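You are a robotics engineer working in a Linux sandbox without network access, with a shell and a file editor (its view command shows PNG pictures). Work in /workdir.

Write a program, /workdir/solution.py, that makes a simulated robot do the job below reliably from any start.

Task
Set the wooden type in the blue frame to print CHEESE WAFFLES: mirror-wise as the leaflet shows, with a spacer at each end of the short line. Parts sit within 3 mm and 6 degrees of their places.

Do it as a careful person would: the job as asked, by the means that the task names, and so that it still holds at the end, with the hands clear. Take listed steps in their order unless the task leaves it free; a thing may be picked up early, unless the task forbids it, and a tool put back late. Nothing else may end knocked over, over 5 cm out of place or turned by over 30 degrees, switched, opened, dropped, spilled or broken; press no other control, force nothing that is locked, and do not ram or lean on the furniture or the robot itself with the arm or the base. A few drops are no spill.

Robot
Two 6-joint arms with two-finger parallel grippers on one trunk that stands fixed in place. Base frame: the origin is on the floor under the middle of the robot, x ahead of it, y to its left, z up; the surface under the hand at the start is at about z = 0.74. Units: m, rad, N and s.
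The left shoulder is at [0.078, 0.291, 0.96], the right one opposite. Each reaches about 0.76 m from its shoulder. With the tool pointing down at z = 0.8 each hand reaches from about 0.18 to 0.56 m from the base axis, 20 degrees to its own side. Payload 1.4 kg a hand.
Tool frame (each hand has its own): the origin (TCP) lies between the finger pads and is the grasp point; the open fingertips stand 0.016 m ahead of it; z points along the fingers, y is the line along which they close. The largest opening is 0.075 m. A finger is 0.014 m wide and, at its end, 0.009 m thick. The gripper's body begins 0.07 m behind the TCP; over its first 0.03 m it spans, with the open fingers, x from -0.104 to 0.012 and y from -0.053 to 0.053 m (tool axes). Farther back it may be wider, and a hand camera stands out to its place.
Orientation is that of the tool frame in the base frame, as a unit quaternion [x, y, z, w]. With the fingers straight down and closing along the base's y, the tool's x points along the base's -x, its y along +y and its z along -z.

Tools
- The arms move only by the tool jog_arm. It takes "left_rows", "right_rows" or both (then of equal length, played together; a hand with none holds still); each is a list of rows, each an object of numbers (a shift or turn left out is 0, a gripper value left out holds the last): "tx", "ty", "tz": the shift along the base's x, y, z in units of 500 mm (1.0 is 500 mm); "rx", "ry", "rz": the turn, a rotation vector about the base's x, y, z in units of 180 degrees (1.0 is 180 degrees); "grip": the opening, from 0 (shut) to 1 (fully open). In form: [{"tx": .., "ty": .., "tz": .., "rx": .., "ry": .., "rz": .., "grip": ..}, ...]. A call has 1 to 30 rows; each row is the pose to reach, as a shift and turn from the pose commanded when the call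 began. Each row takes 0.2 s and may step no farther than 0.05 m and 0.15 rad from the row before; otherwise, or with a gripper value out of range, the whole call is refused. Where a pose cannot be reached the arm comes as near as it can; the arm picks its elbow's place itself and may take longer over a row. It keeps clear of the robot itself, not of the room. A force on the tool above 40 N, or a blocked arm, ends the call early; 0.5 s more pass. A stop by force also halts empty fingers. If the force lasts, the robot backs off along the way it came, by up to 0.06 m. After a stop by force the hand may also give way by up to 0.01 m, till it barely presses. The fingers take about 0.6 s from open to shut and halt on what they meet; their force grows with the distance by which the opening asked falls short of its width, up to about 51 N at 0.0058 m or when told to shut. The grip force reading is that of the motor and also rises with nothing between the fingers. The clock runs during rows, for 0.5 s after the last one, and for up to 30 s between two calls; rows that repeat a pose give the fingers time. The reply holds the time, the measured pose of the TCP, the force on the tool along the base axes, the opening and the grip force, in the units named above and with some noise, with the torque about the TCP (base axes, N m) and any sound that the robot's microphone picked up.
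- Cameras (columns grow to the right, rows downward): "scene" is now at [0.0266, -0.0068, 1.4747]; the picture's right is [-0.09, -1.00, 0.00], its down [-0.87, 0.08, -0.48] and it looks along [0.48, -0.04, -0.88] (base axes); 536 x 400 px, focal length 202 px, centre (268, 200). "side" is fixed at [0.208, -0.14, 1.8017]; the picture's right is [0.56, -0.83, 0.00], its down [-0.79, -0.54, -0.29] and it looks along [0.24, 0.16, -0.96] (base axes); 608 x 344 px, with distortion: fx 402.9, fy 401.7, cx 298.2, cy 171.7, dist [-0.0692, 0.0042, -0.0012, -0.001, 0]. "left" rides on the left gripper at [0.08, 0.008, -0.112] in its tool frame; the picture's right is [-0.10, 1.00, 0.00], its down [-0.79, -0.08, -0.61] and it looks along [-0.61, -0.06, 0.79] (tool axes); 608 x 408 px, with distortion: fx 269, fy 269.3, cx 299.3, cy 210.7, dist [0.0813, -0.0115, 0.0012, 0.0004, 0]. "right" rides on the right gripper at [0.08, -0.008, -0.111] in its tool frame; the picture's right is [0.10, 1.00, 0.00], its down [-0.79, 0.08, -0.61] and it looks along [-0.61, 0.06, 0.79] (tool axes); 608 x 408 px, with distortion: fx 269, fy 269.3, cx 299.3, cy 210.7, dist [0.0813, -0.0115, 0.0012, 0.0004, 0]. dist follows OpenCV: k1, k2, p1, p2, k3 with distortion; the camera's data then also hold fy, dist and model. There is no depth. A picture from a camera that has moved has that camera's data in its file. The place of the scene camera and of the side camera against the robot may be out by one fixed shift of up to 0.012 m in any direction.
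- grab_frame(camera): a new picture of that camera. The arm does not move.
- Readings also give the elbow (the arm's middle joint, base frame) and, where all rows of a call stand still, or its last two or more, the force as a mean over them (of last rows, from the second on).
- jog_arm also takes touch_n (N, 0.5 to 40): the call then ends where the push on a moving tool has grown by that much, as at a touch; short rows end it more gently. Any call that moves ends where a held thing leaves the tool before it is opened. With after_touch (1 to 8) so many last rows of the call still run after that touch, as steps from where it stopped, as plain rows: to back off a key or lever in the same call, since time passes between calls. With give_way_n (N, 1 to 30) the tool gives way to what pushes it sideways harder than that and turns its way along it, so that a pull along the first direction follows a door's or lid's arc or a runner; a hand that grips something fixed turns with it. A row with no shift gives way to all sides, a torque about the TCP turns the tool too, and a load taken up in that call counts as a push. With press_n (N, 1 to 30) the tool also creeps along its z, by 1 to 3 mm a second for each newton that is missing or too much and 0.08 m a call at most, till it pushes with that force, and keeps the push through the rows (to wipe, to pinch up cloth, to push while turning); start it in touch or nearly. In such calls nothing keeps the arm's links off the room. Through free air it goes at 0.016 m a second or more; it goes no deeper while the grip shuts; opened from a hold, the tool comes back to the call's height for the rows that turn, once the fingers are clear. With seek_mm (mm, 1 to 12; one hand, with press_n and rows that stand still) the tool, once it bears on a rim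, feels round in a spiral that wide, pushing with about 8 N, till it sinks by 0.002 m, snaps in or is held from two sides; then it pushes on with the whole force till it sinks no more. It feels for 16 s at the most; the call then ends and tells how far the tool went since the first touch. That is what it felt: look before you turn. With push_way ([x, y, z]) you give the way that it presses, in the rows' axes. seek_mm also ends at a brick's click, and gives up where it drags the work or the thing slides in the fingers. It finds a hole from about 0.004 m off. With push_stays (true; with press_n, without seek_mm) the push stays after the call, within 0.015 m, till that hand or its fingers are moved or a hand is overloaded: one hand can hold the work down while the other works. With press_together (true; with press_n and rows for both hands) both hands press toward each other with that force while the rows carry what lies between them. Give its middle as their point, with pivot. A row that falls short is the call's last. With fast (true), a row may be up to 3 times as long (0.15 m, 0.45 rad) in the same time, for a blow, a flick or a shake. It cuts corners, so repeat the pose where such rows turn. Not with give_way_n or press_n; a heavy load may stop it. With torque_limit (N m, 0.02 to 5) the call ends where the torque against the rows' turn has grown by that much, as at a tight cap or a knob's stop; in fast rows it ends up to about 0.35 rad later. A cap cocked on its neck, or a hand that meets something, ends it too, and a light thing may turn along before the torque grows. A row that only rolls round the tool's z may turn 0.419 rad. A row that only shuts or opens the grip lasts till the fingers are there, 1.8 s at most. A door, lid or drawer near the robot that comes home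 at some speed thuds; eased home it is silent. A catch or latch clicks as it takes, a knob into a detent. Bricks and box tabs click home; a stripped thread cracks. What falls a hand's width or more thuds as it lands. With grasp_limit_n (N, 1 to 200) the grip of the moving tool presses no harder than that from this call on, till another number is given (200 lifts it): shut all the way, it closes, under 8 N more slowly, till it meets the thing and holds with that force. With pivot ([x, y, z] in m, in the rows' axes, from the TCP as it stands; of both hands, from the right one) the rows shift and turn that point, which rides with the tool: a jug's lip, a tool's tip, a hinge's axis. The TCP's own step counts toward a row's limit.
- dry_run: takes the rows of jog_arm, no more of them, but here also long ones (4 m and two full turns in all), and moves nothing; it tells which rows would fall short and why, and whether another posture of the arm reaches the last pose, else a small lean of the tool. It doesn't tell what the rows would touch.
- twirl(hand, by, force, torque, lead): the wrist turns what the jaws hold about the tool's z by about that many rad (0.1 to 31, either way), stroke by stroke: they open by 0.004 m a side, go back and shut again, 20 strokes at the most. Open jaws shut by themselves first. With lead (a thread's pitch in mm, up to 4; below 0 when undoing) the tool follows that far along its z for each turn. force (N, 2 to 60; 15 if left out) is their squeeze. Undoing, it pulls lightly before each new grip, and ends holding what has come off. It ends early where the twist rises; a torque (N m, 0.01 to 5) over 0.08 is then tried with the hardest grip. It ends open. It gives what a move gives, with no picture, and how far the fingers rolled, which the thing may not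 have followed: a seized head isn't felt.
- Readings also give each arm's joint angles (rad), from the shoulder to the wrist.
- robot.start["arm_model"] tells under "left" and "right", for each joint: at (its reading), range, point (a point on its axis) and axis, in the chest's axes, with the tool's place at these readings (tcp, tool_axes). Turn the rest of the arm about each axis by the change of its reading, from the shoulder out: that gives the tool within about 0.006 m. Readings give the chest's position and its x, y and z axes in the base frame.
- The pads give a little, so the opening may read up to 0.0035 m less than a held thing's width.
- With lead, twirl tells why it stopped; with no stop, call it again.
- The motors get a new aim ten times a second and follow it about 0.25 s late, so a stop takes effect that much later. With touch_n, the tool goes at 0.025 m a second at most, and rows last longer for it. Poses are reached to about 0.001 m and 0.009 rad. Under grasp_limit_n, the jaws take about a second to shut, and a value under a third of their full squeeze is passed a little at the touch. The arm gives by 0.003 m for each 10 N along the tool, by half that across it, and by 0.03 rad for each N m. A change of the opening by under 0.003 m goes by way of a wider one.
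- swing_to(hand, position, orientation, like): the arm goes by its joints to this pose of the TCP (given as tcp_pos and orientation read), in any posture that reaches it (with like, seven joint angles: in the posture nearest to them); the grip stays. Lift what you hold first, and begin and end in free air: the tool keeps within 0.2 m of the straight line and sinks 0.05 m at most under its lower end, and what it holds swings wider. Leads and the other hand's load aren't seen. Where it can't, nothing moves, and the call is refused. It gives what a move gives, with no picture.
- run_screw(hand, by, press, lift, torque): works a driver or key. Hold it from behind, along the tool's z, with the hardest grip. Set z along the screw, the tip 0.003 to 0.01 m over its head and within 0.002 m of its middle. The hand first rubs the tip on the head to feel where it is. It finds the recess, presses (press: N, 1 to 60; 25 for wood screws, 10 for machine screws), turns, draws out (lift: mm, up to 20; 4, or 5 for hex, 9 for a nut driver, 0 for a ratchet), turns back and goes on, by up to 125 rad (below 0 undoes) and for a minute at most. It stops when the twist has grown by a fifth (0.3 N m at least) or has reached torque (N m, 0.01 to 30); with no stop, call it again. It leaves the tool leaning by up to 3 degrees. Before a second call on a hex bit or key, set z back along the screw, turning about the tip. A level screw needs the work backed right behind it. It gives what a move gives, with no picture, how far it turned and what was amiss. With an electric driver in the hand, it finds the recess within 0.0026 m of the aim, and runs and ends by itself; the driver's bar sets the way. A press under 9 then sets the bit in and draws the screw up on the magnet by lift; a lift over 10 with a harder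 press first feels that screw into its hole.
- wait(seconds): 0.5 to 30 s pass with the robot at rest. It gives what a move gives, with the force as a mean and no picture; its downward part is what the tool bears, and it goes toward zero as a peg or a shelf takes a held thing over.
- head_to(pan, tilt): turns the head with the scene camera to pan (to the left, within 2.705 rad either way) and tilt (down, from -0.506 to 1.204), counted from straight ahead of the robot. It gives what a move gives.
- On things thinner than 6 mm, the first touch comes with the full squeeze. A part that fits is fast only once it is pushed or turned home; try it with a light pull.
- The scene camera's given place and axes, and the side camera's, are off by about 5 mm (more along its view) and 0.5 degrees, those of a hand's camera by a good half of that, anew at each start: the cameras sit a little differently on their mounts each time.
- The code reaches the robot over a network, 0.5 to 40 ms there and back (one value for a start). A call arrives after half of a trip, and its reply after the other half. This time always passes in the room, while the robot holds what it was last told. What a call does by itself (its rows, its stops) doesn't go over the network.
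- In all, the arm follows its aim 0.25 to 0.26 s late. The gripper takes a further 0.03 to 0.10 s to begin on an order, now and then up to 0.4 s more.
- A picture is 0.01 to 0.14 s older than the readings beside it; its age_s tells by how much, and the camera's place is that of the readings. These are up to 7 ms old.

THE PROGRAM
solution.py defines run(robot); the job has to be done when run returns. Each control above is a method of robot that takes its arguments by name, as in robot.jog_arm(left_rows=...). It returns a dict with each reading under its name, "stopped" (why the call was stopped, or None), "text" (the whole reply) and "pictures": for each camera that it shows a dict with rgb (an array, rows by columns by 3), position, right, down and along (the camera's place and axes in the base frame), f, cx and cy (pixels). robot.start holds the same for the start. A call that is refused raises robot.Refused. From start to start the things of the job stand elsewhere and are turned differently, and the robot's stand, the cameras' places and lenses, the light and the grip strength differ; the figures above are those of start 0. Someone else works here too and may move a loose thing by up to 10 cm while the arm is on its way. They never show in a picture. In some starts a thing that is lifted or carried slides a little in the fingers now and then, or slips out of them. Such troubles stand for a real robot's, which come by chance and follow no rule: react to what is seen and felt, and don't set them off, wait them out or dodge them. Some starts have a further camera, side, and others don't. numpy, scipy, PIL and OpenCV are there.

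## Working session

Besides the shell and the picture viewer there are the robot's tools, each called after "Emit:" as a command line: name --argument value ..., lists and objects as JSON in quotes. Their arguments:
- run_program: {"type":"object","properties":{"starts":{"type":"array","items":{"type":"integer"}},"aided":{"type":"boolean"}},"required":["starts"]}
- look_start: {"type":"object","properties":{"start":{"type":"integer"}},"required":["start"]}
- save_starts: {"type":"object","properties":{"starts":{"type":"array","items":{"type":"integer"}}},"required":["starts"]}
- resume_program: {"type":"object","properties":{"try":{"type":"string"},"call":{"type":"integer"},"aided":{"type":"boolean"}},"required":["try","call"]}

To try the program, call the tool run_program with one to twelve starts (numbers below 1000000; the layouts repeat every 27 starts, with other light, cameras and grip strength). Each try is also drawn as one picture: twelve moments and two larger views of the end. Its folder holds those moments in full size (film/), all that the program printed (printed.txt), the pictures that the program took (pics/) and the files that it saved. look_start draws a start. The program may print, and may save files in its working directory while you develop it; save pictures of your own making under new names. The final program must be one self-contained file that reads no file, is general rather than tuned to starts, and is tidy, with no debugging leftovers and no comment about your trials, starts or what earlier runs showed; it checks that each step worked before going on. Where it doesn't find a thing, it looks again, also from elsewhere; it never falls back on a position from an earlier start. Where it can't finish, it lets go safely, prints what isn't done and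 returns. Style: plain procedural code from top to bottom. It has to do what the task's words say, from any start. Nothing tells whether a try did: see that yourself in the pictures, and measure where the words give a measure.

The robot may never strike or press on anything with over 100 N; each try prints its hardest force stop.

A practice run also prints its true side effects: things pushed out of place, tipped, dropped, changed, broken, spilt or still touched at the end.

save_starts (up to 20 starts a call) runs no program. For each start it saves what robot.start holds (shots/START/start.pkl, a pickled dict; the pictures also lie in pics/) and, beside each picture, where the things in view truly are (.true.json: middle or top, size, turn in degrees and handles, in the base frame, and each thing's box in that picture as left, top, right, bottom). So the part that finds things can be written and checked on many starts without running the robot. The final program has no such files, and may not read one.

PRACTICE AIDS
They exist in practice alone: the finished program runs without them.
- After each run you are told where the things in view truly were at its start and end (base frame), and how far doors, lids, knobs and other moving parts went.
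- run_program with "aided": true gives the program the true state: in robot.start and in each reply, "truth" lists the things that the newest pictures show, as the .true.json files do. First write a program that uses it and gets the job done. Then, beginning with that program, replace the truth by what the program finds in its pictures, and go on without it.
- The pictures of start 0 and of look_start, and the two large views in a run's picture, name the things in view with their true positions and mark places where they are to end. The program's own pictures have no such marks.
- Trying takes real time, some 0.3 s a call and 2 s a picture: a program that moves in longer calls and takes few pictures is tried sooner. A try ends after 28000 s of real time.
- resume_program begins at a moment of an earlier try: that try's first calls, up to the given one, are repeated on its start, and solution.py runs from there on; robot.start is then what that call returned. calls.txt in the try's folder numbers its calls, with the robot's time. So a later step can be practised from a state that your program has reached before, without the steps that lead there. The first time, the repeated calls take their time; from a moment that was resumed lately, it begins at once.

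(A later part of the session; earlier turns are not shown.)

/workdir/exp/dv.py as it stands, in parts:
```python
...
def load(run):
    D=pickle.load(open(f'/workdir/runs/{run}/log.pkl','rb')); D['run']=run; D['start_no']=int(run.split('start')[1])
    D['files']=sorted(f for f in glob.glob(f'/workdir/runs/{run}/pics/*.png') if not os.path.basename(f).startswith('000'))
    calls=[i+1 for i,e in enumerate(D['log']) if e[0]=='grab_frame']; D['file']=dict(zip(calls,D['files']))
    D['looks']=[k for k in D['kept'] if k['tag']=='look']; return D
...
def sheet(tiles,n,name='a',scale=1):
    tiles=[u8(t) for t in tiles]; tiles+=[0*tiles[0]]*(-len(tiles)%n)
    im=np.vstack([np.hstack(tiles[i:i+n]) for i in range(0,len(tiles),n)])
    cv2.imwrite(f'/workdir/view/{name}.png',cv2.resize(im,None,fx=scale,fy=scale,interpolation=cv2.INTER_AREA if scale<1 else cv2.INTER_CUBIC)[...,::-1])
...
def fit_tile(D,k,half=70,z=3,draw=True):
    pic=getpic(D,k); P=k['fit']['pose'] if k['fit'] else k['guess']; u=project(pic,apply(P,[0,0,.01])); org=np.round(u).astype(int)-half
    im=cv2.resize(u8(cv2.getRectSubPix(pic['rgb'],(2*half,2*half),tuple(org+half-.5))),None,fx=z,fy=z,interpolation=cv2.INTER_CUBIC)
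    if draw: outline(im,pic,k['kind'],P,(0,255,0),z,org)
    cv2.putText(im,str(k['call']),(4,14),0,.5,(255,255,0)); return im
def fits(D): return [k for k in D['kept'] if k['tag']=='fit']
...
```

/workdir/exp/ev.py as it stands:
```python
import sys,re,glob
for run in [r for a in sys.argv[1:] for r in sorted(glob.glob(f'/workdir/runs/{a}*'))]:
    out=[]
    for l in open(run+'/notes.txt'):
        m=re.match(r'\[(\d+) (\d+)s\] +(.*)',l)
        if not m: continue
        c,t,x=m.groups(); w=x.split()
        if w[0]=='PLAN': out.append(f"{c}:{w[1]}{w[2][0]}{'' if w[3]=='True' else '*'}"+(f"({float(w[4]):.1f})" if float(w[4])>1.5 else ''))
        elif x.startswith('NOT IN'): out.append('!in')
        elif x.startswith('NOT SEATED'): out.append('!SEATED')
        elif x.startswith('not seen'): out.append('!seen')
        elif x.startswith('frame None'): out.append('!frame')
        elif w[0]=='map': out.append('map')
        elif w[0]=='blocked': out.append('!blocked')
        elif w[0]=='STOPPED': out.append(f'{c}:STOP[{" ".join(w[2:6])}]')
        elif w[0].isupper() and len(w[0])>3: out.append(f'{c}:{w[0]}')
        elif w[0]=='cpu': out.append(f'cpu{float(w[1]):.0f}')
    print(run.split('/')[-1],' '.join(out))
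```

Emit:
run_program --starts '[31,37,39,42,43,49,32,35,36,44,51,108]' --aided true

```text
start 31: the program ran to its end; ended at 700 s after 348 calls; force stops 0; side effects: tf spare p was pushed out of place; picture: runs/016_start31/film.png
truly, at the start (base frame, m): type frame middle [0.425, -0.01, 0.751], turned 12.0 degrees; letter c block middle [0.383, -0.353, 0.752], turned 87.0 degrees; letter h block middle [0.533, -0.121, 0.752], turned 90.0 degrees; letter e block middle [0.516, 0.358, 0.752], turned 19.0 degrees; letter e block middle [0.378, -0.203, 0.757], turned 98.0 degrees; letter s block middle [0.387, -0.256, 0.757], turned 42.0 degrees; letter e block middle [0.515, 0.102, 0.752], turned -60.0 degrees; letter w block middle [0.349, 0.214, 0.757], turned 165.0 degrees; letter a block middle [0.405, 0.225, 0.757], turned 86.0 degrees; letter f block middle [0.62, -0.31, 0.752], turned 164.0 degrees; letter f block middle [0.319, 0.379, 0.752], turned -179.0 degrees; letter l block middle [0.343, -0.426, 0.752], turned 142.0 degrees; letter e block middle [0.464, 0.099, 0.752], turned 53.0 degrees; letter s block middle [0.463, -0.23, 0.757], turned 22.0 degrees; metal spacer middle [0.283, -0.009, 0.75], turned -169.0 degrees; metal spacer middle [0.666, 0.327, 0.75], turned -95.0 degrees
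truly, at the end (base frame, m): type frame middle [0.425, -0.01, 0.751], turned 12.0 degrees; letter c block middle [0.376, -0.048, 0.764], turned -168.0 degrees; letter h block middle [0.397, -0.043, 0.764], turned -168.0 degrees; letter e block middle [0.484, -0.024, 0.764], turned -168.0 degrees; letter e block middle [0.419, -0.039, 0.764], turned -168.0 degrees; letter s block middle [0.387, -0.256, 0.757], turned 42.0 degrees; letter e block middle [0.39, 0.096, 0.752], turned 48.0 degrees; letter w block middle [0.349, 0.214, 0.757], turned 165.0 degrees; letter a block middle [0.405, 0.225, 0.757], turned 86.0 degrees; letter f block middle [0.62, -0.31, 0.752], turned 164.0 degrees; letter f block middle [0.319, 0.379, 0.752], turned -179.0 degrees; letter l block middle [0.343, -0.426, 0.752], turned 142.0 degrees; letter e block middle [0.44, -0.034, 0.764], turned -168.0 degrees; letter s block middle [0.462, -0.029, 0.764], turned 12.0 degrees; metal spacer middle [0.36, -0.051, 0.762], turned -168.0 degrees; metal spacer middle [0.666, 0.327, 0.75], turned -95.0 degrees
_CHEESE????????

start 37: the program ran to its end; ended at 712 s after 378 calls; force stops 0; side effects: none; picture: runs/016_start37/film.png
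truly, at the start (base frame, m): type frame middle [0.447, -0.088, 0.751], turned -97.0 degrees; letter c block middle [0.591, -0.493, 0.752], turned 120.0 degrees; letter h block middle [0.359, -0.466, 0.752], turned 157.0 degrees; letter e block middle [0.549, -0.181, 0.752], turned -177.0 degrees; letter e block middle [0.559, -0.027, 0.752], turned 170.0 degrees; letter s block middle [0.445, -0.372, 0.757], turned 143.0 degrees; letter e block middle [0.407, 0.274, 0.752], turned 160.0 degrees; letter w block middle [0.702, 0.024, 0.752], turned 118.0 degrees; letter a block middle [0.621, 0.098, 0.752], turned -68.0 degrees; letter f block middle [0.591, -0.25, 0.752], turned -30.0 degrees; letter f block middle [0.34, 0.011, 0.752], turned 149.0 degrees; letter l block middle [0.434, -0.285, 0.757], turned 134.0 degrees; letter e block middle [0.416, 0.147, 0.757], turned -163.0 degrees; letter s block middle [0.586, -0.1, 0.752], turned 114.0 degrees; metal spacer middle [0.331, -0.153, 0.75], turned 77.0 degrees; metal spacer middle [0.469, 0.133, 0.755], turned -5.0 degrees
truly, at the end (base frame, m): type frame middle [0.447, -0.088, 0.751], turned -97.0 degrees; letter c block middle [0.467, -0.147, 0.764], turned -97.0 degrees; letter h block middle [0.47, -0.125, 0.764], turned -97.0 degrees; letter e block middle [0.473, -0.104, 0.764], turned -97.0 degrees; letter e block middle [0.559, -0.027, 0.752], turned 170.0 degrees; letter s block middle [0.478, -0.06, 0.764], turned -96.0 degrees; letter e block middle [0.48, -0.038, 0.764], turned -96.0 degrees; letter w block middle [0.713, 0.012, 0.752], turned 164.0 degrees; letter a block middle [0.621, 0.098, 0.752], turned -68.0 degrees; letter f block middle [0.591, -0.25, 0.752], turned -30.0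 degrees; letter f block middle [0.34, 0.011, 0.752], turned 149.0 degrees; letter l block middle [0.434, -0.285, 0.757], turned 134.0 degrees; letter e block middle [0.475, -0.082, 0.764], turned -97.0 degrees; letter s block middle [0.586, -0.1, 0.752], turned 114.0 degrees; metal spacer middle [0.465, -0.164, 0.762], turned 83.0 degrees; metal spacer middle [0.483, -0.022, 0.762], turned -96.0 degrees
_CHEESE_???????

start 39: the program ran to its end; ended at 1028 s after 544 calls; force stops 0; side effects: none; picture: runs/016_start39/film.png
truly, at the start (base frame, m): type frame middle [0.505, 0.029, 0.751], turned -102.0 degrees; letter c block middle [0.666, -0.355, 0.752], turned -58.0 degrees; letter h block middle [0.503, -0.2, 0.757], turned -158.0 degrees; letter e block middle [0.369, 0.236, 0.752], turned -26.0 degrees; letter e block middle [0.618, -0.004, 0.752], turned 164.0 degrees; letter s block middle [0.533, -0.279, 0.757], turned 164.0 degrees; letter e block middle [0.438, 0.234, 0.757], turned -69.0 degrees; letter w block middle [0.383, -0.001, 0.752], turned 99.0 degrees; letter a block middle [0.647, 0.064, 0.752], turned -143.0 degrees; letter f block middle [0.634, -0.213, 0.752], turned -149.0 degrees; letter f block middle [0.382, 0.097, 0.752], turned 5.0 degrees; letter l block middle [0.501, -0.404, 0.752], turned -74.0 degrees; letter e block middle [0.618, -0.069, 0.752], turned 127.0 degrees; letter s block middle [0.526, -0.113, 0.752], turned 89.0 degrees; metal spacer middle [0.445, -0.213, 0.755], turned -127.0 degrees; metal spacer middle [0.562, 0.223, 0.755], turned 22.0 degrees
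truly, at the end (base frame, m): type frame middle [0.505, 0.029, 0.751], turned -102.0 degrees; letter c block middle [0.52, -0.031, 0.764], turned -101.0 degrees; letter h block middle [0.525, -0.009, 0.764], turned -101.0 degrees; letter e block middle [0.529, 0.012, 0.764], turned -101.0 degrees; letter e block middle [0.487, 0.077, 0.764], turned -101.0 degrees; letter s block middle [0.492, 0.099, 0.764], turned 78.0 degrees; letter e block middle [0.534, 0.034, 0.764], turned -101.0 degrees; letter w block middle [0.465, -0.031, 0.764], turned -102.0 degrees; letter a block middle [0.47, -0.009, 0.764], turned -101.0 degrees; letter f block middle [0.478, 0.034, 0.764], turned -101.0 degrees; letter f block middle [0.474, 0.012, 0.764], turned -101.0 degrees; letter l block middle [0.483, 0.055, 0.764], turned -101.0 degrees; letter e block middle [0.542, 0.077, 0.764], turned -101.0 degrees; letter s block middle [0.538, 0.055, 0.764], turned 79.0 degrees; metal spacer middle [0.517, -0.047, 0.762], turned -102.0 degrees; metal spacer middle [0.545, 0.093, 0.762], turned -101.0 degrees
_CHEESE_WAFFLES

start 42: the program ran to its end; ended at 1217 s after 638 calls; force stops 0; side effects: none; picture: runs/016_start42/film.png
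truly, at the start (base frame, m): type frame middle [0.511, -0.112, 0.751], turned -93.0 degrees; letter c block middle [0.48, -0.244, 0.752], turned 20.0 degrees; letter h block middle [0.586, -0.255, 0.752], turned -39.0 degrees; letter e block middle [0.451, 0.137, 0.757], turned -177.0 degrees; letter e block middle [0.461, -0.317, 0.757], turned 32.0 degrees; letter s block middle [0.662, -0.081, 0.752], turned -45.0 degrees; letter e block middle [0.669, -0.16, 0.752], turned 169.0 degrees; letter w block middle [0.491, 0.083, 0.757], turned -66.0 degrees; letter a block middle [0.436, 0.053, 0.757], turned 4.0 degrees; letter f block middle [0.609, -0.158, 0.752], turned -93.0 degrees; letter f block middle [0.376, -0.044, 0.752], turned -154.0 degrees; letter l block middle [0.45, -0.39, 0.757], turned 114.0 degrees; letter e block middle [0.45, 0.228, 0.752], turned 61.0 degrees; letter s block middle [0.709, -0.484, 0.752], turned 176.0 degrees; metal spacer middle [0.403, -0.243, 0.75], turned -107.0 degrees; metal spacer middle [0.55, 0.24, 0.75], turned -83.0 degrees
truly, at the end (base frame, m): type frame middle [0.511, -0.112, 0.751], turned -93.0 degrees; letter c block middle [0.535, -0.169, 0.764], turned -93.0 degrees; letter h block middle [0.536, -0.147, 0.764], turned 87.0 degrees; letter e block middle [0.538, -0.103, 0.764], turned -93.0 degrees; letter e block middle [0.537, -0.125, 0.764], turned -93.0 degrees; letter s block middle [0.487, -0.046, 0.764], turned -93.0 degrees; letter e block middle [0.486, -0.068, 0.764], turned -93.0 degrees; letter w block middle [0.48, -0.178, 0.764], turned -93.0 degrees; letter a block middle [0.481, -0.156, 0.764], turned -93.0 degrees; letter f block middle [0.484, -0.112, 0.764], turned -93.0 degrees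; letter f block middle [0.483, -0.134, 0.764], turned -93.0 degrees; letter l block middle [0.484, -0.09, 0.764], turned -93.0 degrees; letter e block middle [0.54, -0.059, 0.764], turned -93.0 degrees; letter s block middle [0.539, -0.081, 0.764], turned -93.0 degrees; metal spacer middle [0.534, -0.186, 0.762], turned -93.0 degrees; metal spacer middle [0.541, -0.042, 0.762], turned -91.0 degrees
_CHEESE_WAFFLES

start 43: the program ran to its end; ended at 1094 s after 577 calls; force stops 0; side effects: none; picture: runs/016_start43/film.png
truly, at the start (base frame, m): type frame middle [0.322, -0.088, 0.751], turned 30.0 degrees; letter c block middle [0.288, -0.224, 0.752], turned 93.0 degrees; letter h block middle [0.367, -0.284, 0.757], turned -7.0 degrees; letter e block middle [0.311, 0.139, 0.757], turned -130.0 degrees; letter e block middle [0.223, -0.405, 0.752], turned -44.0 degrees; letter s block middle [0.492, -0.214, 0.752], turned 172.0 degrees; letter e block middle [0.331, 0.303, 0.752], turned -45.0 degrees; letter w block middle [0.533, 0.204, 0.752], turned -115.0 degrees; letter a block middle [0.464, -0.042, 0.752], turned 95.0 degrees; letter f block middle [0.413, -0.474, 0.752], turned 154.0 degrees; letter f block middle [0.509, 0.067, 0.752], turned 176.0 degrees; letter l block middle [0.298, -0.496, 0.752], turned -98.0 degrees; letter e block middle [0.487, -0.137, 0.752], turned 14.0 degrees; letter s block middle [0.321, -0.384, 0.757], turned 112.0 degrees; metal spacer middle [0.224, -0.309, 0.75], turned -73.0 degrees; metal spacer middle [0.508, 0.138, 0.75], turned 125.0 degrees
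truly, at the end (base frame, m): type frame middle [0.322, -0.088, 0.751], turned 30.0 degrees; letter c block middle [0.287, -0.139, 0.764], turned -150.0 degrees; letter h block middle [0.306, -0.129, 0.764], turned 30.0 degrees; letter e block middle [0.344, -0.106, 0.764], turned -149.0 degrees; letter e block middle [0.345, -0.043, 0.764], turned -150.0 degrees; letter s block middle [0.365, -0.031, 0.764], turned -149.0 degrees; letter e block middle [0.325, -0.117, 0.764], turned -149.0 degrees; letter w block middle [0.25, -0.098, 0.764], turned -150.0 degrees; letter a block middle [0.269, -0.087, 0.764], turned -150.0 degrees; letter f block middle [0.288, -0.076, 0.764], turned -150.0 degrees; letter f block middle [0.307, -0.065, 0.764], turned -150.0 degrees; letter l block middle [0.326, -0.054, 0.764], turned -150.0 degrees; letter e block middle [0.382, -0.084, 0.764], turned -149.0 degrees; letter s block middle [0.363, -0.095, 0.764], turned -149.0 degrees; metal spacer middle [0.397, -0.076, 0.762], turned -149.0 degrees; metal spacer middle [0.273, -0.148, 0.762], turned -150.0 degrees
_CHEESE_WAFFLES

start 49: the program ran to its end; ended at 1065 s after 560 calls; force stops 0; side effects: none; picture: runs/016_start49/film.png
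truly, at the start (base frame, m): type frame middle [0.503, -0.127, 0.751], turned -66.0 degrees; letter c block middle [0.485, -0.487, 0.752], turned -174.0 degrees; letter h block middle [0.658, -0.317, 0.752], turned -159.0 degrees; letter e block middle [0.37, -0.016, 0.752], turned -114.0 degrees; letter e block middle [0.424, -0.511, 0.752], turned -120.0 degrees; letter s block middle [0.537, -0.365, 0.757], turned -20.0 degrees; letter e block middle [0.533, 0.288, 0.752], turned -126.0 degrees; letter w block middle [0.655, -0.118, 0.752], turned -43.0 degrees; letter a block middle [0.627, -0.024, 0.752], turned 82.0 degrees; letter f block middle [0.371, -0.308, 0.752], turned -38.0 degrees; letter f block middle [0.499, 0.339, 0.752], turned 137.0 degrees; letter l block middle [0.63, -0.186, 0.752], turned 20.0 degrees; letter e block middle [0.363, 0.162, 0.752], turned 157.0 degrees; letter s block middle [0.45, -0.392, 0.757], turned 81.0 degrees; metal spacer middle [0.495, -0.312, 0.755], turned 61.0 degrees; metal spacer middle [0.665, 0.25, 0.75], turned 3.0 degrees
truly, at the end (base frame, m): type frame middle [0.503, -0.127, 0.751], turned -66.0 degrees; letter c block middle [0.551, -0.167, 0.764], turned -66.0 degrees; letter h block middle [0.541, -0.147, 0.764], turned -66.0 degrees; letter e block middle [0.533, -0.127, 0.764], turned -66.0 degrees; letter e block middle [0.524, -0.107, 0.764], turned -66.0 degrees; letter s block middle [0.452, -0.078, 0.764], turned -66.0 degrees; letter e block middle [0.461, -0.098, 0.764], turned -66.0 degrees; letter w block middle [0.505, -0.199, 0.764], turned -66.0 degrees; letter a block middle [0.496, -0.179, 0.764], turned -66.0 degrees; letter f block middle [0.488, -0.159, 0.764], turned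 -66.0 degrees; letter f block middle [0.479, -0.139, 0.764], turned -66.0 degrees; letter l block middle [0.47, -0.118, 0.764], turned -66.0 degrees; letter e block middle [0.506, -0.066, 0.764], turned -66.0 degrees; letter s block middle [0.515, -0.087, 0.764], turned -66.0 degrees; metal spacer middle [0.557, -0.183, 0.762], turned 114.0 degrees; metal spacer middle [0.5, -0.051, 0.762], turned -66.0 degrees
_CHEESE_WAFFLES

start 32: the program ran to its end; ended at 749 s after 419 calls; force stops 0; side effects: none; picture: runs/016_start32/film.png
truly, at the start (base frame, m): type frame middle [0.317, 0.001, 0.751], turned -55.0 degrees; letter c block middle [0.497, -0.07, 0.752], turned 66.0 degrees; letter h block middle [0.505, -0.156, 0.752], turned 1.0 degrees; letter e block middle [0.494, 0.088, 0.752], turned -8.0 degrees; letter e block middle [0.217, -0.256, 0.752], turned -97.0 degrees; letter s block middle [0.314, -0.261, 0.757], turned -168.0 degrees; letter e block middle [0.469, 0.028, 0.752], turned -174.0 degrees; letter w block middle [0.212, 0.205, 0.752], turned 10.0 degrees; letter a block middle [0.477, 0.216, 0.752], turned 85.0 degrees; letter f block middle [0.401, -0.262, 0.757], turned -142.0 degrees; letter f block middle [0.357, 0.388, 0.752], turned -66.0 degrees; letter l block middle [0.353, -0.175, 0.757], turned -68.0 degrees; letter e block middle [0.248, 0.364, 0.752], turned 157.0 degrees; letter s block middle [0.523, -0.289, 0.752], turned -152.0 degrees; metal spacer middle [0.279, -0.19, 0.755], turned 35.0 degrees; metal spacer middle [0.512, 0.36, 0.75], turned 129.0 degrees
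truly, at the end (base frame, m): type frame middle [0.317, 0.001, 0.751], turned -55.0 degrees; letter c block middle [0.371, -0.03, 0.764], turned -55.0 degrees; letter h block middle [0.359, -0.012, 0.764], turned -56.0 degrees; letter e block middle [0.346, 0.006, 0.764], turned -56.0 degrees; letter e block middle [0.217, -0.256, 0.752], turned -97.0 degrees; letter s block middle [0.321, 0.043, 0.764], turned -56.0 degrees; letter e block middle [0.334, 0.025, 0.764], turned -56.0 degrees; letter w block middle [0.209, 0.199, 0.752], turned 10.0 degrees; letter a block middle [0.477, 0.216, 0.752], turned 85.0 degrees; letter f block middle [0.401, -0.262, 0.757], turned -142.0 degrees; letter f block middle [0.357, 0.388, 0.752], turned -66.0 degrees; letter l block middle [0.353, -0.175, 0.757], turned -68.0 degrees; letter e block middle [0.308, 0.06, 0.764], turned -56.0 degrees; letter s block middle [0.523, -0.289, 0.752], turned -152.0 degrees; metal spacer middle [0.299, 0.075, 0.762], turned -58.0 degrees; metal spacer middle [0.38, -0.044, 0.762], turned 125.0 degrees
_CHEESE_???????

start 35: the program ran to its end; ended at 825 s after 449 calls; force stops 0; side effects: none; picture: runs/016_start35/film.png
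truly, at the start (base frame, m): type frame middle [0.338, 0.05, 0.751], turned -90.0 degrees; letter c block middle [0.332, -0.343, 0.752], turned -171.0 degrees; letter h block middle [0.313, -0.17, 0.757], turned 120.0 degrees; letter e block middle [0.473, 0.33, 0.752], turned 56.0 degrees; letter e block middle [0.469, -0.014, 0.752], turned 102.0 degrees; letter s block middle [0.393, -0.356, 0.752], turned -157.0 degrees; letter e block middle [0.479, 0.418, 0.752], turned -174.0 degrees; letter w block middle [0.245, 0.161, 0.752], turned -132.0 degrees; letter a block middle [0.519, 0.218, 0.752], turned -144.0 degrees; letter f block middle [0.229, -0.071, 0.752], turned -171.0 degrees; letter f block middle [0.475, 0.078, 0.752], turned -61.0 degrees; letter l block middle [0.564, -0.228, 0.752], turned 114.0 degrees; letter e block middle [0.468, 0.139, 0.752], turned -26.0 degrees; letter s block middle [0.482, -0.081, 0.752], turned 96.0 degrees; metal spacer middle [0.313, -0.125, 0.755], turned -121.0 degrees; metal spacer middle [0.414, 0.336, 0.755], turned -22.0 degrees
truly, at the end (base frame, m): type frame middle [0.338, 0.05, 0.751], turned -90.0 degrees; letter c block middle [0.365, -0.006, 0.764], turned -90.0 degrees; letter h block middle [0.365, 0.016, 0.764], turned -90.0 degrees; letter e block middle [0.311, 0.093, 0.764], turned -90.0 degrees; letter e block middle [0.365, 0.06, 0.764], turned -90.0 degrees; letter s block middle [0.365, 0.082, 0.764], turned -90.0 degrees; letter e block middle [0.365, 0.104, 0.764], turned -90.0 degrees; letter w block middle [0.311, -0.017, 0.764], turned -90.0 degrees; letter a block middle [0.311, 0.005, 0.764], turned -90.0 degrees; letter f block middle [0.311, 0.049, 0.764], turned -90.0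 degrees; letter f block middle [0.311, 0.027, 0.764], turned -90.0 degrees; letter l block middle [0.311, 0.071, 0.764], turned -90.0 degrees; letter e block middle [0.365, 0.038, 0.764], turned -90.0 degrees; letter s block middle [0.311, 0.115, 0.764], turned -90.0 degrees; metal spacer middle [0.365, 0.121, 0.762], turned -91.0 degrees; metal spacer middle [0.365, -0.023, 0.762], turned -90.0 degrees
_CH?ESE_WAFFLES

start 36: the program ran to its end; ended at 1040 s after 552 calls; force stops 0; side effects: none; picture: runs/016_start36/film.png
truly, at the start (base frame, m): type frame middle [0.486, -0.06, 0.751], turned -87.0 degrees; letter c block middle [0.642, -0.007, 0.752], turned -135.0 degrees; letter h block middle [0.612, -0.457, 0.752], turned -178.0 degrees; letter e block middle [0.395, -0.059, 0.752], turned 179.0 degrees; letter e block middle [0.39, -0.161, 0.752], turned -32.0 degrees; letter s block middle [0.57, -0.416, 0.752], turned 79.0 degrees; letter e block middle [0.455, 0.34, 0.752], turned 133.0 degrees; letter w block middle [0.385, 0.021, 0.752], turned 117.0 degrees; letter a block middle [0.666, 0.111, 0.752], turned -6.0 degrees; letter f block middle [0.51, -0.226, 0.757], turned -35.0 degrees; letter f block middle [0.564, 0.324, 0.752], turned -129.0 degrees; letter l block middle [0.608, -0.116, 0.752], turned -10.0 degrees; letter e block middle [0.381, 0.209, 0.752], turned -178.0 degrees; letter s block middle [0.517, -0.282, 0.757], turned -21.0 degrees; metal spacer middle [0.449, -0.273, 0.755], turned -156.0 degrees; metal spacer middle [0.675, 0.217, 0.75], turned -82.0 degrees
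truly, at the end (base frame, m): type frame middle [0.486, -0.06, 0.751], turned -87.0 degrees; letter c block middle [0.515, -0.114, 0.764], turned -87.0 degrees; letter h block middle [0.514, -0.092, 0.764], turned -87.0 degrees; letter e block middle [0.513, -0.07, 0.764], turned -88.0 degrees; letter e block middle [0.512, -0.048, 0.764], turned -88.0 degrees; letter s block middle [0.456, 0.004, 0.764], turned 93.0 degrees; letter e block middle [0.457, -0.018, 0.764], turned -87.0 degrees; letter w block middle [0.462, -0.128, 0.764], turned -87.0 degrees; letter a block middle [0.461, -0.106, 0.764], turned -87.0 degrees; letter f block middle [0.459, -0.084, 0.764], turned -87.0 degrees; letter f block middle [0.459, -0.062, 0.764], turned -87.0 degrees; letter l block middle [0.458, -0.04, 0.764], turned -87.0 degrees; letter e block middle [0.51, -0.004, 0.764], turned -88.0 degrees; letter s block middle [0.511, -0.026, 0.764], turned 92.0 degrees; metal spacer middle [0.516, -0.131, 0.762], turned 93.0 degrees; metal spacer middle [0.509, 0.012, 0.762], turned -88.0 degrees
_CHEESE_WAFFLES

start 44: the program ran to its end; ended at 1020 s after 535 calls; force stops 1, the hardest at 40 N; side effects: none; picture: runs/016_start44/film.png
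truly, at the start (base frame, m): type frame middle [0.362, -0.188, 0.751], turned 82.0 degrees; letter c block middle [0.377, -0.379, 0.757], turned 82.0 degrees; letter h block middle [0.513, -0.236, 0.752], turned -117.0 degrees; letter e block middle [0.242, -0.175, 0.752], turned 140.0 degrees; letter e block middle [0.262, -0.533, 0.752], turned 131.0 degrees; letter s block middle [0.504, -0.116, 0.752], turned 167.0 degrees; letter e block middle [0.627, 0.14, 0.752], turned 3.0 degrees; letter w block middle [0.302, 0.034, 0.757], turned -120.0 degrees; letter a block middle [0.535, 0.153, 0.752], turned -140.0 degrees; letter f block middle [0.305, -0.36, 0.757], turned 84.0 degrees; letter f block middle [0.383, 0.095, 0.757], turned -129.0 degrees; letter l block middle [0.495, -0.477, 0.752], turned 114.0 degrees; letter e block middle [0.491, -0.015, 0.752], turned 130.0 degrees; letter s block middle [0.53, -0.355, 0.752], turned 68.0 degrees; metal spacer middle [0.262, -0.245, 0.75], turned -27.0 degrees; metal spacer middle [0.317, 0.256, 0.75], turned 41.0 degrees
truly, at the end (base frame, m): type frame middle [0.362, -0.188, 0.751], turned 82.0 degrees; letter c block middle [0.381, -0.247, 0.764], turned -98.0 degrees; letter h block middle [0.384, -0.226, 0.764], turned -98.0 degrees; letter e block middle [0.396, -0.138, 0.764], turned -98.0 degrees; letter e block middle [0.387, -0.204, 0.764], turned -98.0 degrees; letter s block middle [0.344, -0.12, 0.764], turned -98.0 degrees; letter e block middle [0.341, -0.142, 0.764], turned -98.0 degrees; letter w block middle [0.326, -0.251, 0.764], turned -98.0 degrees; letter a block middle [0.329, -0.229, 0.764], turned -98.0 degrees; letter f block middle [0.332, -0.207, 0.764], turned -98.0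 degrees; letter f block middle [0.335, -0.185, 0.764], turned -98.0 degrees; letter l block middle [0.338, -0.164, 0.764], turned -98.0 degrees; letter e block middle [0.39, -0.182, 0.764], turned -98.0 degrees; letter s block middle [0.393, -0.16, 0.764], turned -98.0 degrees; metal spacer middle [0.399, -0.122, 0.762], turned 82.0 degrees; metal spacer middle [0.379, -0.264, 0.762], turned -98.0 degrees
_CHE????WAFFLES

start 51: the program ran to its end; ended at 920 s after 495 calls; force stops 0; side effects: none; picture: runs/016_start51/film.png
truly, at the start (base frame, m): type frame middle [0.45, -0.137, 0.751], turned -151.0 degrees; letter c block middle [0.361, -0.518, 0.752], turned -170.0 degrees; letter h block middle [0.529, -0.383, 0.757], turned -167.0 degrees; letter e block middle [0.319, 0.007, 0.752], turned 23.0 degrees; letter e block middle [0.488, -0.451, 0.757], turned 160.0 degrees; letter s block middle [0.623, -0.372, 0.752], turned 130.0 degrees; letter e block middle [0.381, 0.261, 0.752], turned -32.0 degrees; letter w block middle [0.418, 0.04, 0.757], turned -7.0 degrees; letter a block middle [0.481, 0.229, 0.752], turned 101.0 degrees; letter f block middle [0.416, -0.504, 0.752], turned 109.0 degrees; letter f block middle [0.435, 0.246, 0.752], turned -2.0 degrees; letter l block middle [0.463, -0.366, 0.757], turned 120.0 degrees; letter e block middle [0.614, 0.238, 0.752], turned -79.0 degrees; letter s block middle [0.408, -0.389, 0.757], turned -96.0 degrees; metal spacer middle [0.442, -0.44, 0.755], turned -29.0 degrees; metal spacer middle [0.505, 0.065, 0.755], turned 97.0 degrees
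truly, at the end (base frame, m): type frame middle [0.45, -0.137, 0.751], turned -151.0 degrees; letter c block middle [0.414, -0.188, 0.764], turned -151.0 degrees; letter h block middle [0.433, -0.177, 0.764], turned -151.0 degrees; letter e block middle [0.472, -0.155, 0.764], turned -151.0 degrees; letter e block middle [0.452, -0.166, 0.764], turned -151.0 degrees; letter s block middle [0.494, -0.081, 0.764], turned -151.0 degrees; letter e block middle [0.51, -0.134, 0.764], turned -151.0 degrees; letter w block middle [0.378, -0.146, 0.764], turned -151.0 degrees; letter a block middle [0.397, -0.135, 0.764], turned -151.0 degrees; letter f block middle [0.416, -0.124, 0.764], turned -151.0 degrees; letter f block middle [0.436, -0.113, 0.764], turned -151.0 degrees; letter l block middle [0.455, -0.103, 0.764], turned -151.0 degrees; letter e block middle [0.474, -0.092, 0.764], turned -151.0 degrees; letter s block middle [0.491, -0.145, 0.764], turned 29.0 degrees; metal spacer middle [0.4, -0.196, 0.762], turned 29.0 degrees; metal spacer middle [0.524, -0.126, 0.762], turned 30.0 degrees
_CHEESE_WAFFLES

start 108: the program ran to its end; ended at 965 s after 508 calls; force stops 0; side effects: none; picture: runs/016_start108/film.png
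truly, at the start (base frame, m): type frame middle [0.381, -0.034, 0.751], turned 95.0 degrees; letter c block middle [0.538, -0.233, 0.752], turned 70.0 degrees; letter h block middle [0.544, -0.376, 0.752], turned -35.0 degrees; letter e block middle [0.28, 0.204, 0.752], turned 179.0 degrees; letter e block middle [0.375, -0.265, 0.757], turned 109.0 degrees; letter s block middle [0.487, -0.134, 0.752], turned -71.0 degrees; letter e block middle [0.577, 0.172, 0.752], turned -176.0 degrees; letter w block middle [0.281, 0.0, 0.752], turned 74.0 degrees; letter a block middle [0.507, 0.03, 0.752], turned -62.0 degrees; letter f block middle [0.327, -0.249, 0.757], turned -84.0 degrees; letter f block middle [0.322, 0.31, 0.752], turned 3.0 degrees; letter l block middle [0.543, -0.168, 0.752], turned -62.0 degrees; letter e block middle [0.598, 0.232, 0.752], turned 172.0 degrees; letter s block middle [0.499, -0.026, 0.752], turned -162.0 degrees; metal spacer middle [0.288, -0.082, 0.75], turned -156.0 degrees; metal spacer middle [0.319, 0.147, 0.755], turned -3.0 degrees
truly, at the end (base frame, m): type frame middle [0.381, -0.034, 0.751], turned 95.0 degrees; letter c block middle [0.413, -0.087, 0.764], turned -85.0 degrees; letter h block middle [0.411, -0.065, 0.764], turned 95.0 degrees; letter e block middle [0.35, 0.007, 0.764], turned -85.0 degrees; letter e block middle [0.408, -0.043, 0.764], turned -84.0 degrees; letter s block middle [0.405, 0.001, 0.764], turned 96.0 degrees; letter e block middle [0.406, -0.021, 0.764], turned -84.0 degrees; letter w block middle [0.36, -0.103, 0.764], turned -85.0 degrees; letter a block middle [0.358, -0.081, 0.764], turned -85.0 degrees; letter f block middle [0.356, -0.059, 0.764], turned -85.0 degrees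; letter f block middle [0.354, -0.037, 0.764], turned -85.0 degrees; letter l block middle [0.352, -0.015, 0.764], turned -85.0 degrees; letter e block middle [0.403, 0.022, 0.764], turned -84.0 degrees; letter s block middle [0.348, 0.029, 0.764], turned -85.0 degrees; metal spacer middle [0.414, -0.104, 0.762], turned -85.0 degrees; metal spacer middle [0.401, 0.039, 0.762], turned -84.0 degrees
_CHEESE_WAFFLES
```

```bash
cd /workdir/exp; python3 ev.py 016 | sed -E 's/ [0-9]+:[A-Z_][lr]( |$)/ . /g; s/ [0-9]+:[A-Z_][lr]( |$)/ . /g'; python3 sm.py 016 -b
```

```text
016_start108 map . 89:Cr* . . . 166:El* . . 221:El* . . 260:BADGRIP . 269:BADGRIP 271:_l(1.6) 273:_l* . . !in . !blocked 332:BADGRIP . !blocked 341:BADGRIP 343:Ar*(1.6) . . . . 447:El*(2.5) . . cpu115
016_start31 map . . . . . . 193:El* . 229:_r*(2.4) 231:_r*(1.9) 233:_r*(2.3) 239:BADGRIP 241:_r*(2.9) 247:BADGRIP 249:_r(1.9) !seen map 257:_l*(7.6) !seen map 266:_l*(8.5) !seen map 274:_l*(9.3) !seen map map 321:_l*(3.2) 324:_l*(2.1) 326:_l*(3.0) 328:_r*(2.5) 331:_l*(2.5) cpu141
016_start32 map . . . . . . 191:El* . . 231:BADGRIP 233:_r(1.9) !in !in !frame !in . 299:Wr*(5.6) 302:Wr*(6.5) !blocked 309:BADGRIP 314:Wr*(7.4) 323:BADGRIP 325:Wr*(8.0) 331:BADGRIP 333:Wr*(8.4) 339:BADGRIP 341:Wr*(9.1) 347:BADGRIP 349:Wr*(9.8) 356:BADGRIP 358:Wr*(10.2) 364:BADGRIP 366:Wr*(11.0) 372:BADGRIP 374:Wr*(11.4) !blocked 381:BADGRIP 386:Wr*(12.1) 393:BADGRIP 395:Wr*(12.9) 397:Wr*(13.2) !blocked 401:BADGRIP 403:Wr*(14.1) !blocked 410:BADGRIP cpu97
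016_start35 map . . !seen . !seen 97:Cr*(2.0) . . . . . . . 253:Wl*(1.6) . 285:Al* . . 337:Fl*(2.4) . . 391:El(1.5) 412:Sr* . cpu71
016_start36 map . 95:Cl*(3.8) . 138:Hr*(1.5) . . . !in . 244:El*(2.2) . 277:_l*(3.1) . 310:Wr* . 345:Al*(2.9) . !in . 411:Fl*(1.9) . 447:Lr*(1.7) . 480:El* . 513:Sr* . cpu90
016_start37 map . 91:Cr* . . . 163:El* . . 217:El* . . 274:Wl*(8.0) 281:BADGRIP 283:Wl*(7.8) !seen map map map cpu117
016_start39 map . 98:Cr*(2.4) . . 153:El(1.6) 160:BADGRIP 162:El*(2.0) 174:El(1.6) . !seen 196:El(1.7) 216:Sr*(2.6) 229:Sl(1.7) 250:Er*(2.7) . 289:_l*(2.3) . . 343:Al*(2.8) . . 398:Fr*(1.7) . 433:Lr*(2.0) . 466:El*(2.3) . !frame 505:Sr*(2.0) . cpu120
016_start42 map . . . 135:Er* . 167:El* . 204:Sr*(2.6) . !in !in !in 258:Sr(3.4) 278:El*(1.6) . 312:_l*(2.7) . !in !in !in 364:_r(4.4) !in !in !in 405:_r(8.2) 425:Wl*(1.6) . 461:Al* . . 515:Fr* . . 567:Er*(1.9) . 601:Sr*(2.6) . cpu113
016_start43 map 70:_l*(1.6) . . . . . . 206:Er* . 238:_r*(2.3) 244:BADGRIP 246:_r*(1.8) 248:_r*(2.3) 254:BADGRIP 256:_r*(2.8) 262:BADGRIP 264:_r(3.3) !blocked 268:BADGRIP 270:_r(2.7) 276:BADGRIP 278:_r*(3.3) !seen map 286:_r*(5.6) . !in !in !in . 357:Wl*(3.6) 372:Wr(2.8) . . 433:Fl* !blocked 439:BADGRIP 441:Fl*(1.6) . . 499:Er*(4.8) 506:BADGRIP 508:Er*(5.3) 512:Er*(6.0) 518:BADGRIP 520:Er*(6.0) . . cpu149
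016_start44 map . !blocked 75:BADGRIP . . 85:BADGRIP . !seen map . 107:BADGRIP . 115:BADGRIP 117:_l* . . . . 212:El* . . . . !seen map . . !SEATED . 371:STOP[stopped in row 1] 376:Al* . . . . 477:El* . . cpu122
016_start49 map . . 116:Hr*(2.2) . . . . 208:El*(1.6) . 244:_l*(2.5) . 278:Wr*(2.6) . 314:Al*(2.6) . 348:Fl* 355:BADGRIP 357:Fr(1.5) 378:Fl* !seen map 387:Fl*(1.8) . 421:Ll* !seen map 430:Lr*(1.5) . 463:El* . !in !in !in . . cpu96
016_start51 map . . . . 156:El* . . 210:El* . 244:_l*(1.8) . 279:Wl* . 313:Al* . . 367:Fl* . . 422:El*(1.7) . 457:Sr*(1.5) . cpu82
108:314 Wr -9 w+1 dz  5 bias  0.3 -1.1 -2.9 | z 4 -5 -6 -8 -10 -7 -8 22 | y -5 -4 -0 2 0 1 1 4 | x -4 -6 -5 -5 -6 -0 -2 -5 | OUT
32:249 _r-17 w-1 dz -2 bias -0.8  0.5  0.3 | z 7 -9 -7 -4 -3 16 | y -3 -5 -0 0 -1 2 | x 3 0 1 1 1 -1 | OUT
32:258 _r-17 w+1 dz -2 bias -1.2  1.0 -0.3 | z 6 -8 -7 -4 -3 16 | y -6 -4 -1 2 1 -2 | x 3 0 0 0 -0 -3 | OUT
32:272 _r-17 w+1 dz -2 bias -1.7  0.7  0.7 | z 5 -9 -8 -3 -3 18 | y -3 -2 -1 2 1 -1 | x 2 0 1 -0 -0 -3 | OUT
36:211 Er -9 w-1 dz -3 bias -0.1 -1.4  1.1 | z 4 -9 -6 -6 -5 16 | y -4 -4 -3 -0 -1 2 | x -6 -5 -5 -6 -6 -7 | OUT
36:378 Ar -9 w-1 dz -2 bias -1.1 -0.3 -0.3 | z 3 -10 -8 -8 -7 19 | y -2 -1 -1 1 -1 -1 | x -6 -4 -5 -8 -8 -11 | OUT
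42:236 Sr-24 w-1 dz -5 bias  2.7 -1.3  1.4 | z 7 -6 -3 -6 -7 -1 -2 19 | y -4 -2 0 0 -1 -4 -3 -2 | x -6 -5 -6 -7 -7 -1 -4 -5 | OUT
42:244 Sr-24 w-1 dz -5 bias  3.0 -0.9  1.6 | z 4 -5 -1 -2 22 | y -5 -6 -0 5 -0 | x -5 -4 -6 -7 -9 | OUT
42:253 Sr-24 w-1 dz -5 bias  2.5 -1.0  0.8 | z 5 -5 -3 -2 -3 17 | y -3 -1 0 4 4 2 | x -6 -6 -6 -7 -7 -10 | OUT
42:344 _r-24 w-1 dz -2 bias  5.0 -3.0  6.6 | z 10 -12 -6 -8 -8 22 | y -5 -8 1 5 4 -3 | x -2 -4 -6 -6 -6 -10 | OUT
42:351 _r-24 w-1 dz -2 bias  5.3 -2.4  7.0 | z 9 -11 -6 26 | y -6 -8 6 -6 | x -2 -6 -6 -10 | OUT
42:359 _r-24 w-1 dz -2 bias  5.1 -3.1  6.4 | z 8 -12 -6 -8 23 | y -3 -5 2 6 -1 | x -2 -4 -6 -6 -9 | OUT
42:380 _r-24 w-1 dz -2 bias  2.2 -1.4  0.9 | z 8 -8 -4 -2 -3 22 | y -3 -5 0 2 2 0 | x 0 -3 -3 -3 -3 -5 | OUT
42:391 _r-24 w-1 dz -2 bias  1.9 -1.4  1.1 | z 9 -8 -1 -7 -9 -1 -2 33 | y -6 -6 -1 0 -1 -4 -4 -8 | x -1 -3 -4 -4 -3 -2 -4 -9 | OUT
42:400 _r-24 w-1 dz -2 bias  2.0 -1.6  1.4 | z 11 -8 -0 -2 -2 25 | y -4 -1 1 3 2 -2 | x 0 -2 -4 -4 -4 -7 | OUT
43:312 _r  0 w-1 dz -2 bias -0.9 -0.5  1.0 | z -3 0 6 12 | y -4 -6 14 -1 | x 1 -1 -2 -1 | OUT
43:319 _r  0 w+1 dz -2 bias -0.3  0.3  1.5 | z -3 -2 1 15 | y -2 -4 16 2 | x 2 -0 -0 -0 | OUT
43:326 _r  0 w-1 dz -2 bias  0.4 -0.2  0.3 | z -4 -1 3 11 | y -2 -4 14 0 | x 2 -0 -1 0 | OUT
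44:148 _r -0 w-1 dz -2 bias -0.9  0.5  0.1 | z 7 -8 -5 -10 -10 -11 -10 | y -7 -2 -0 1 -2 -1 -3 | x -5 -5 -5 -6 -7 2 1 | END -0.9 t7
44:335 Wr -0 w-1 dz  3 bias -0.8 -0.0 -1.4 | z 6 -7 -4 -9 -9 -10 -10 | y -6 -3 1 1 -1 -0 -2 | x -7 -2 -5 -7 -8 1 1 | END -0.0 t6
44:407 Ar  0 w+1 dz  2 bias  2.5 -1.1 -3.4 | z 4 -4 -6 -8 -11 -9 -10 | y -2 -3 -1 1 -0 0 0 | x -5 -6 -5 -5 -6 -2 -3 | END -0.2 t6
49:492 Er -0 w-1 dz -3 bias  1.1 -0.8  1.9 | z 6 -3 -2 -3 20 | y -6 -5 5 4 -1 | x -6 -5 -4 -5 -9 | OUT
49:500 Er -0 w-1 dz -3 bias  0.9 -0.2  2.0 | z 6 -3 -2 -2 20 | y -8 -6 5 4 0 | x -6 -5 -4 -5 -8 | OUT
49:507 Er -0 w-1 dz -3 bias  1.3 -0.2  1.3 | z 6 -3 -2 21 | y -5 -3 6 -2 | x -6 -4 -5 -8 | OUT
180 attempts 24 bad; bias mean [ 0.46 -0.36  0.49] std [1.51 0.75 1.64]
```

```bash
cd /workdir; for r in runs/016*; do awk -v r=${r#runs/016_start} '/PLAN/{p=$4" "$5" p"$8" sk"$9} /pinpoint/{pp=$0; sub(/.*pinpoint/,"",pp)} /blocked/{b="B"} /gripped/{g=$0; sub(/.*gripped/,"",g); c=$1} /BADGRIP/{print r,c,p,"|",pp,"|",g}' $r/notes.txt; done | sed 's/  */ /g' | cut -c1-140
```

```text
108 [260 _ left p0.0 sk0.0 | 0.78 [ -0. -2. -2. 200.] | 0.0 [ 1.9 0. 3.3 3.1 -6.3 -3. ]
108 [269 _ left p0.0 sk0.0 | 0.65 [ 3. 12. -2. 120.] | 0.1 [ 0.4 0.7 1.2 -0.3 -0.1 -1. ]
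108 [332 A left p-24.0 sk0.0 | 0.91 [-1. 4. -3. 69.] | 50.5 [ -2.9 0.8 -10.9 -27. -19.7 -6.9]
108 [341 A left p-24.0 sk0.0 | 0.93 [ 1. -2. -4. -5.] | 50.5 [ -3.6 0.8 -11.9 -23.5 -20.7 -2.6]
31 [239 _ right p-11.0 sk0.0 | 0.8 [ 1. 2. -2. 120.] | 0.1 [ 0.9 0.9 2.6 -0.2 -2.1 2.2]
31 [247 _ right p-32.0 sk0.0 | 0.73 [-11. 4. -2. 240.] | 0.0 [-0. -0.6 1.1 0. 2.1 -4.6]
32 [231 _ right p17.0 sk0.0 | 0.99 [-1. 3. -2. -0.] | 19.7 [ 1.4 -0.2 1.9 -0.3 -5.2 2.3]
32 [309 W right p-45.0 sk-0.7 | 0.91 [-2. 1. 1. -4.] | 58.8 [ -1.6 -1.6 -19.8 -4.1 0.1 2.1]
32 [323 W right p-45.0 sk-0.7 | 0.89 [ 1. -2. 3. 12.] | 34.0 [-0.5 -1. -5.6 -6.5 2.2 0.1]
32 [331 W right p-45.0 sk0.525 | 0.81 [-0. 1. 4. 4.] | 56.1 [ 2.3 2.9 -54.6 1.6 -5.6 0.6]
32 [339 W right p-45.0 sk-0.7 | 0.88 [-1. 1. 3. -3.] | 33.6 [ 0.3 1. 4. -0. 1.2 -1.6]
32 [347 W right p-45.0 sk0.525 | 0.88 [-2. 1. 3. -1.] | 56.5 [ 1.5 2.2 -57.3 15. -14.2 -1.4]
32 [356 W right p-45.0 sk-0.7 | 0.86 [ 1. -1. 4. 8.] | 34.1 [-0.4 -0.7 0.6 -7.4 2.9 3.6]
32 [364 W right p-45.0 sk0.525 | 0.87 [-2. 2. 3. -9.] | 55.9 [ -1.2 -1.4 -54.7 -2.3 -0.7 -6.4]
32 [372 W right p-45.0 sk-0.7 | 0.87 [ 0. -1. 3. 5.] | 34.1 [ 1.1 1.4 1.5 1.5 -3.5 -5.4]
32 [381 W right p-45.0 sk0.525 | 0.83 [-3. -2. 3. 4.] | 55.8 [ -1.3 -1.4 -28.6 -0.9 1.4 -2. ]
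32 [393 W right p-45.0 sk-0.7 | 0.87 [-0. 0. 4. 8.] | 34.1 [ 1. 1.2 7.8 -1.3 0.5 -5. ]
32 [401 W right p-45.0 sk-0.7 | 0.85 [ 1. -0. 4. 5.] | 58.2 [ 0.8 3. -8.5 7.1 -4.1 -1.6]
32 [410 W right p-45.0 sk-0.7 | 0.89 [ -6. 3. 1. -11.] | 58.2 [ -0.5 10.6 -24.1 34. -18.8 5. ]
37 [281 W left p-53.0 sk0.525 | 0.81 [-4. 1. -2. 88.] | 0.1 [ 2.2 -0.4 4.6 3.5 -8.2 -4.7]
39 [160 E left p17.0 sk0.0 | 0.91 [ -2. 3. -5. -30.] | 0.1 [-0.7 -0.6 0.9 1.1 2.1 -1.4]
43 [244 _ right p0.0 sk0.0 | 0.7 [ -9. 4. -2. 200.] | 0.1 [ 0.7 0.5 1. 5.1 -5.7 4.9]
43 [254 _ right p-23.0 sk0.0 | 0.8 [ 2. -1. -2. -40.] | 0.0 [-0.3 -1.5 1.1 -8. -1.3 -5. ]
43 [262 _ right p0.0 sk0.0 | 0.75 [ -0. 13. -2. 200.] | 0.0 [-0.1 -0.6 1.2 -8. 3.3 2.5]
43 [268 _ right p-16.0 sk0.0 | 0.68 [ -4. 8. -2. 160.] | 51.2 [ -1.1 0.1 -12.2 -3.5 1.5 4.6]
43 [276 _ right p0.0 sk0.0 | 0.69 [ -8. 12. -2. -200.] | 0.1 [ 3. -0.7 5.2 -5.9 -9.1 3.7]
43 [439 F left p-11.0 sk0.0 | 0.96 [ 6. -1. -7. 39.] | 51.2 [ -7.8 -1.2 -15.3 -10.6 -3.1 -29.8]
43 [506 E right p17.0 sk-0.7 | 0.93 [ -0. -1. -5. -16.] | 37.8 [-4.6 1.7 -0.5 -1. 18.4 4.9]
43 [518 E right p17.0 sk-0.7 | 0.94 [ 3. 2. -3. 130.] | 33.8 [ 1.8 -3.8 0.3 -12.2 -1.8 5.1]
44 [75 _ right p17.0 sk0.0 | 0.97 [ 3. 0. -2. -0.] | 51.0 [ 1.5 -0.3 -6.1 -4.5 -6.3 -2.5]
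44 [85 _ right p-16.0 sk0.0 | 0.78 [ 5. 3. -2. 240.] | 0.0 [-0.7 -0.6 0.6 -4. 2.8 -0.2]
44 [107 _ right p-24.0 sk0.0 | 0.72 [ -4. -11. -2. -40.] | 0.2 [-0.5 0.3 1.1 -5.6 1.4 1.5]
44 [115 _ right p0.0 sk0.0 | 0.61 [ -7. 12. -2. -160.] | 0.0 [0.3 0. 1.5 0.8 0.3 1.2]
49 [355 F left p0.0 sk0.0 | 0.93 [ 1. -0. -6. -2.] | 0.0 [ 1. -1.7 1.3 -8.1 -4.8 -0.5]
```

```bash
cd /workdir/exp; cat > v1.py <<'E'
from dv import *
T=[]; run=sys.argv[1]
for a in sys.argv[2:]:
    s,c=map(int,a.split(':')); D=load(f'{run}_start{s}')
    k=[k for k in fits(D) if k['stage']=='hover' and k['call']<=c][-1]
    im=fit_tile(D,k,half=75,z=2); P=k['fit']['pose'] if k['fit'] else k['guess']
    tr=[t for t in D['log'][k['call']-1][2].get('truth',[]) if 'frame' not in t['name']]
    t=min(tr,key=lambda t:np.linalg.norm(np.array(t['centre'][:2])-P[:2,3]))
    cv2.putText(im,f"{s} {k['kind']} {t['name'][:8]} {np.linalg.norm(np.array(t['centre'][:2])-P[:2,3])*1e3:.0f}mm",(40,14),0,.5,(255,255,0)); T.append(im)
sheet(T,4)
E
python3 v1.py 016 108:260 108:269 31:239 31:247 32:231 43:244 43:254 43:262 43:268 43:276 44:85 44:107 44:115 44:75 37:281 108:332
```

```text
(no output)
```

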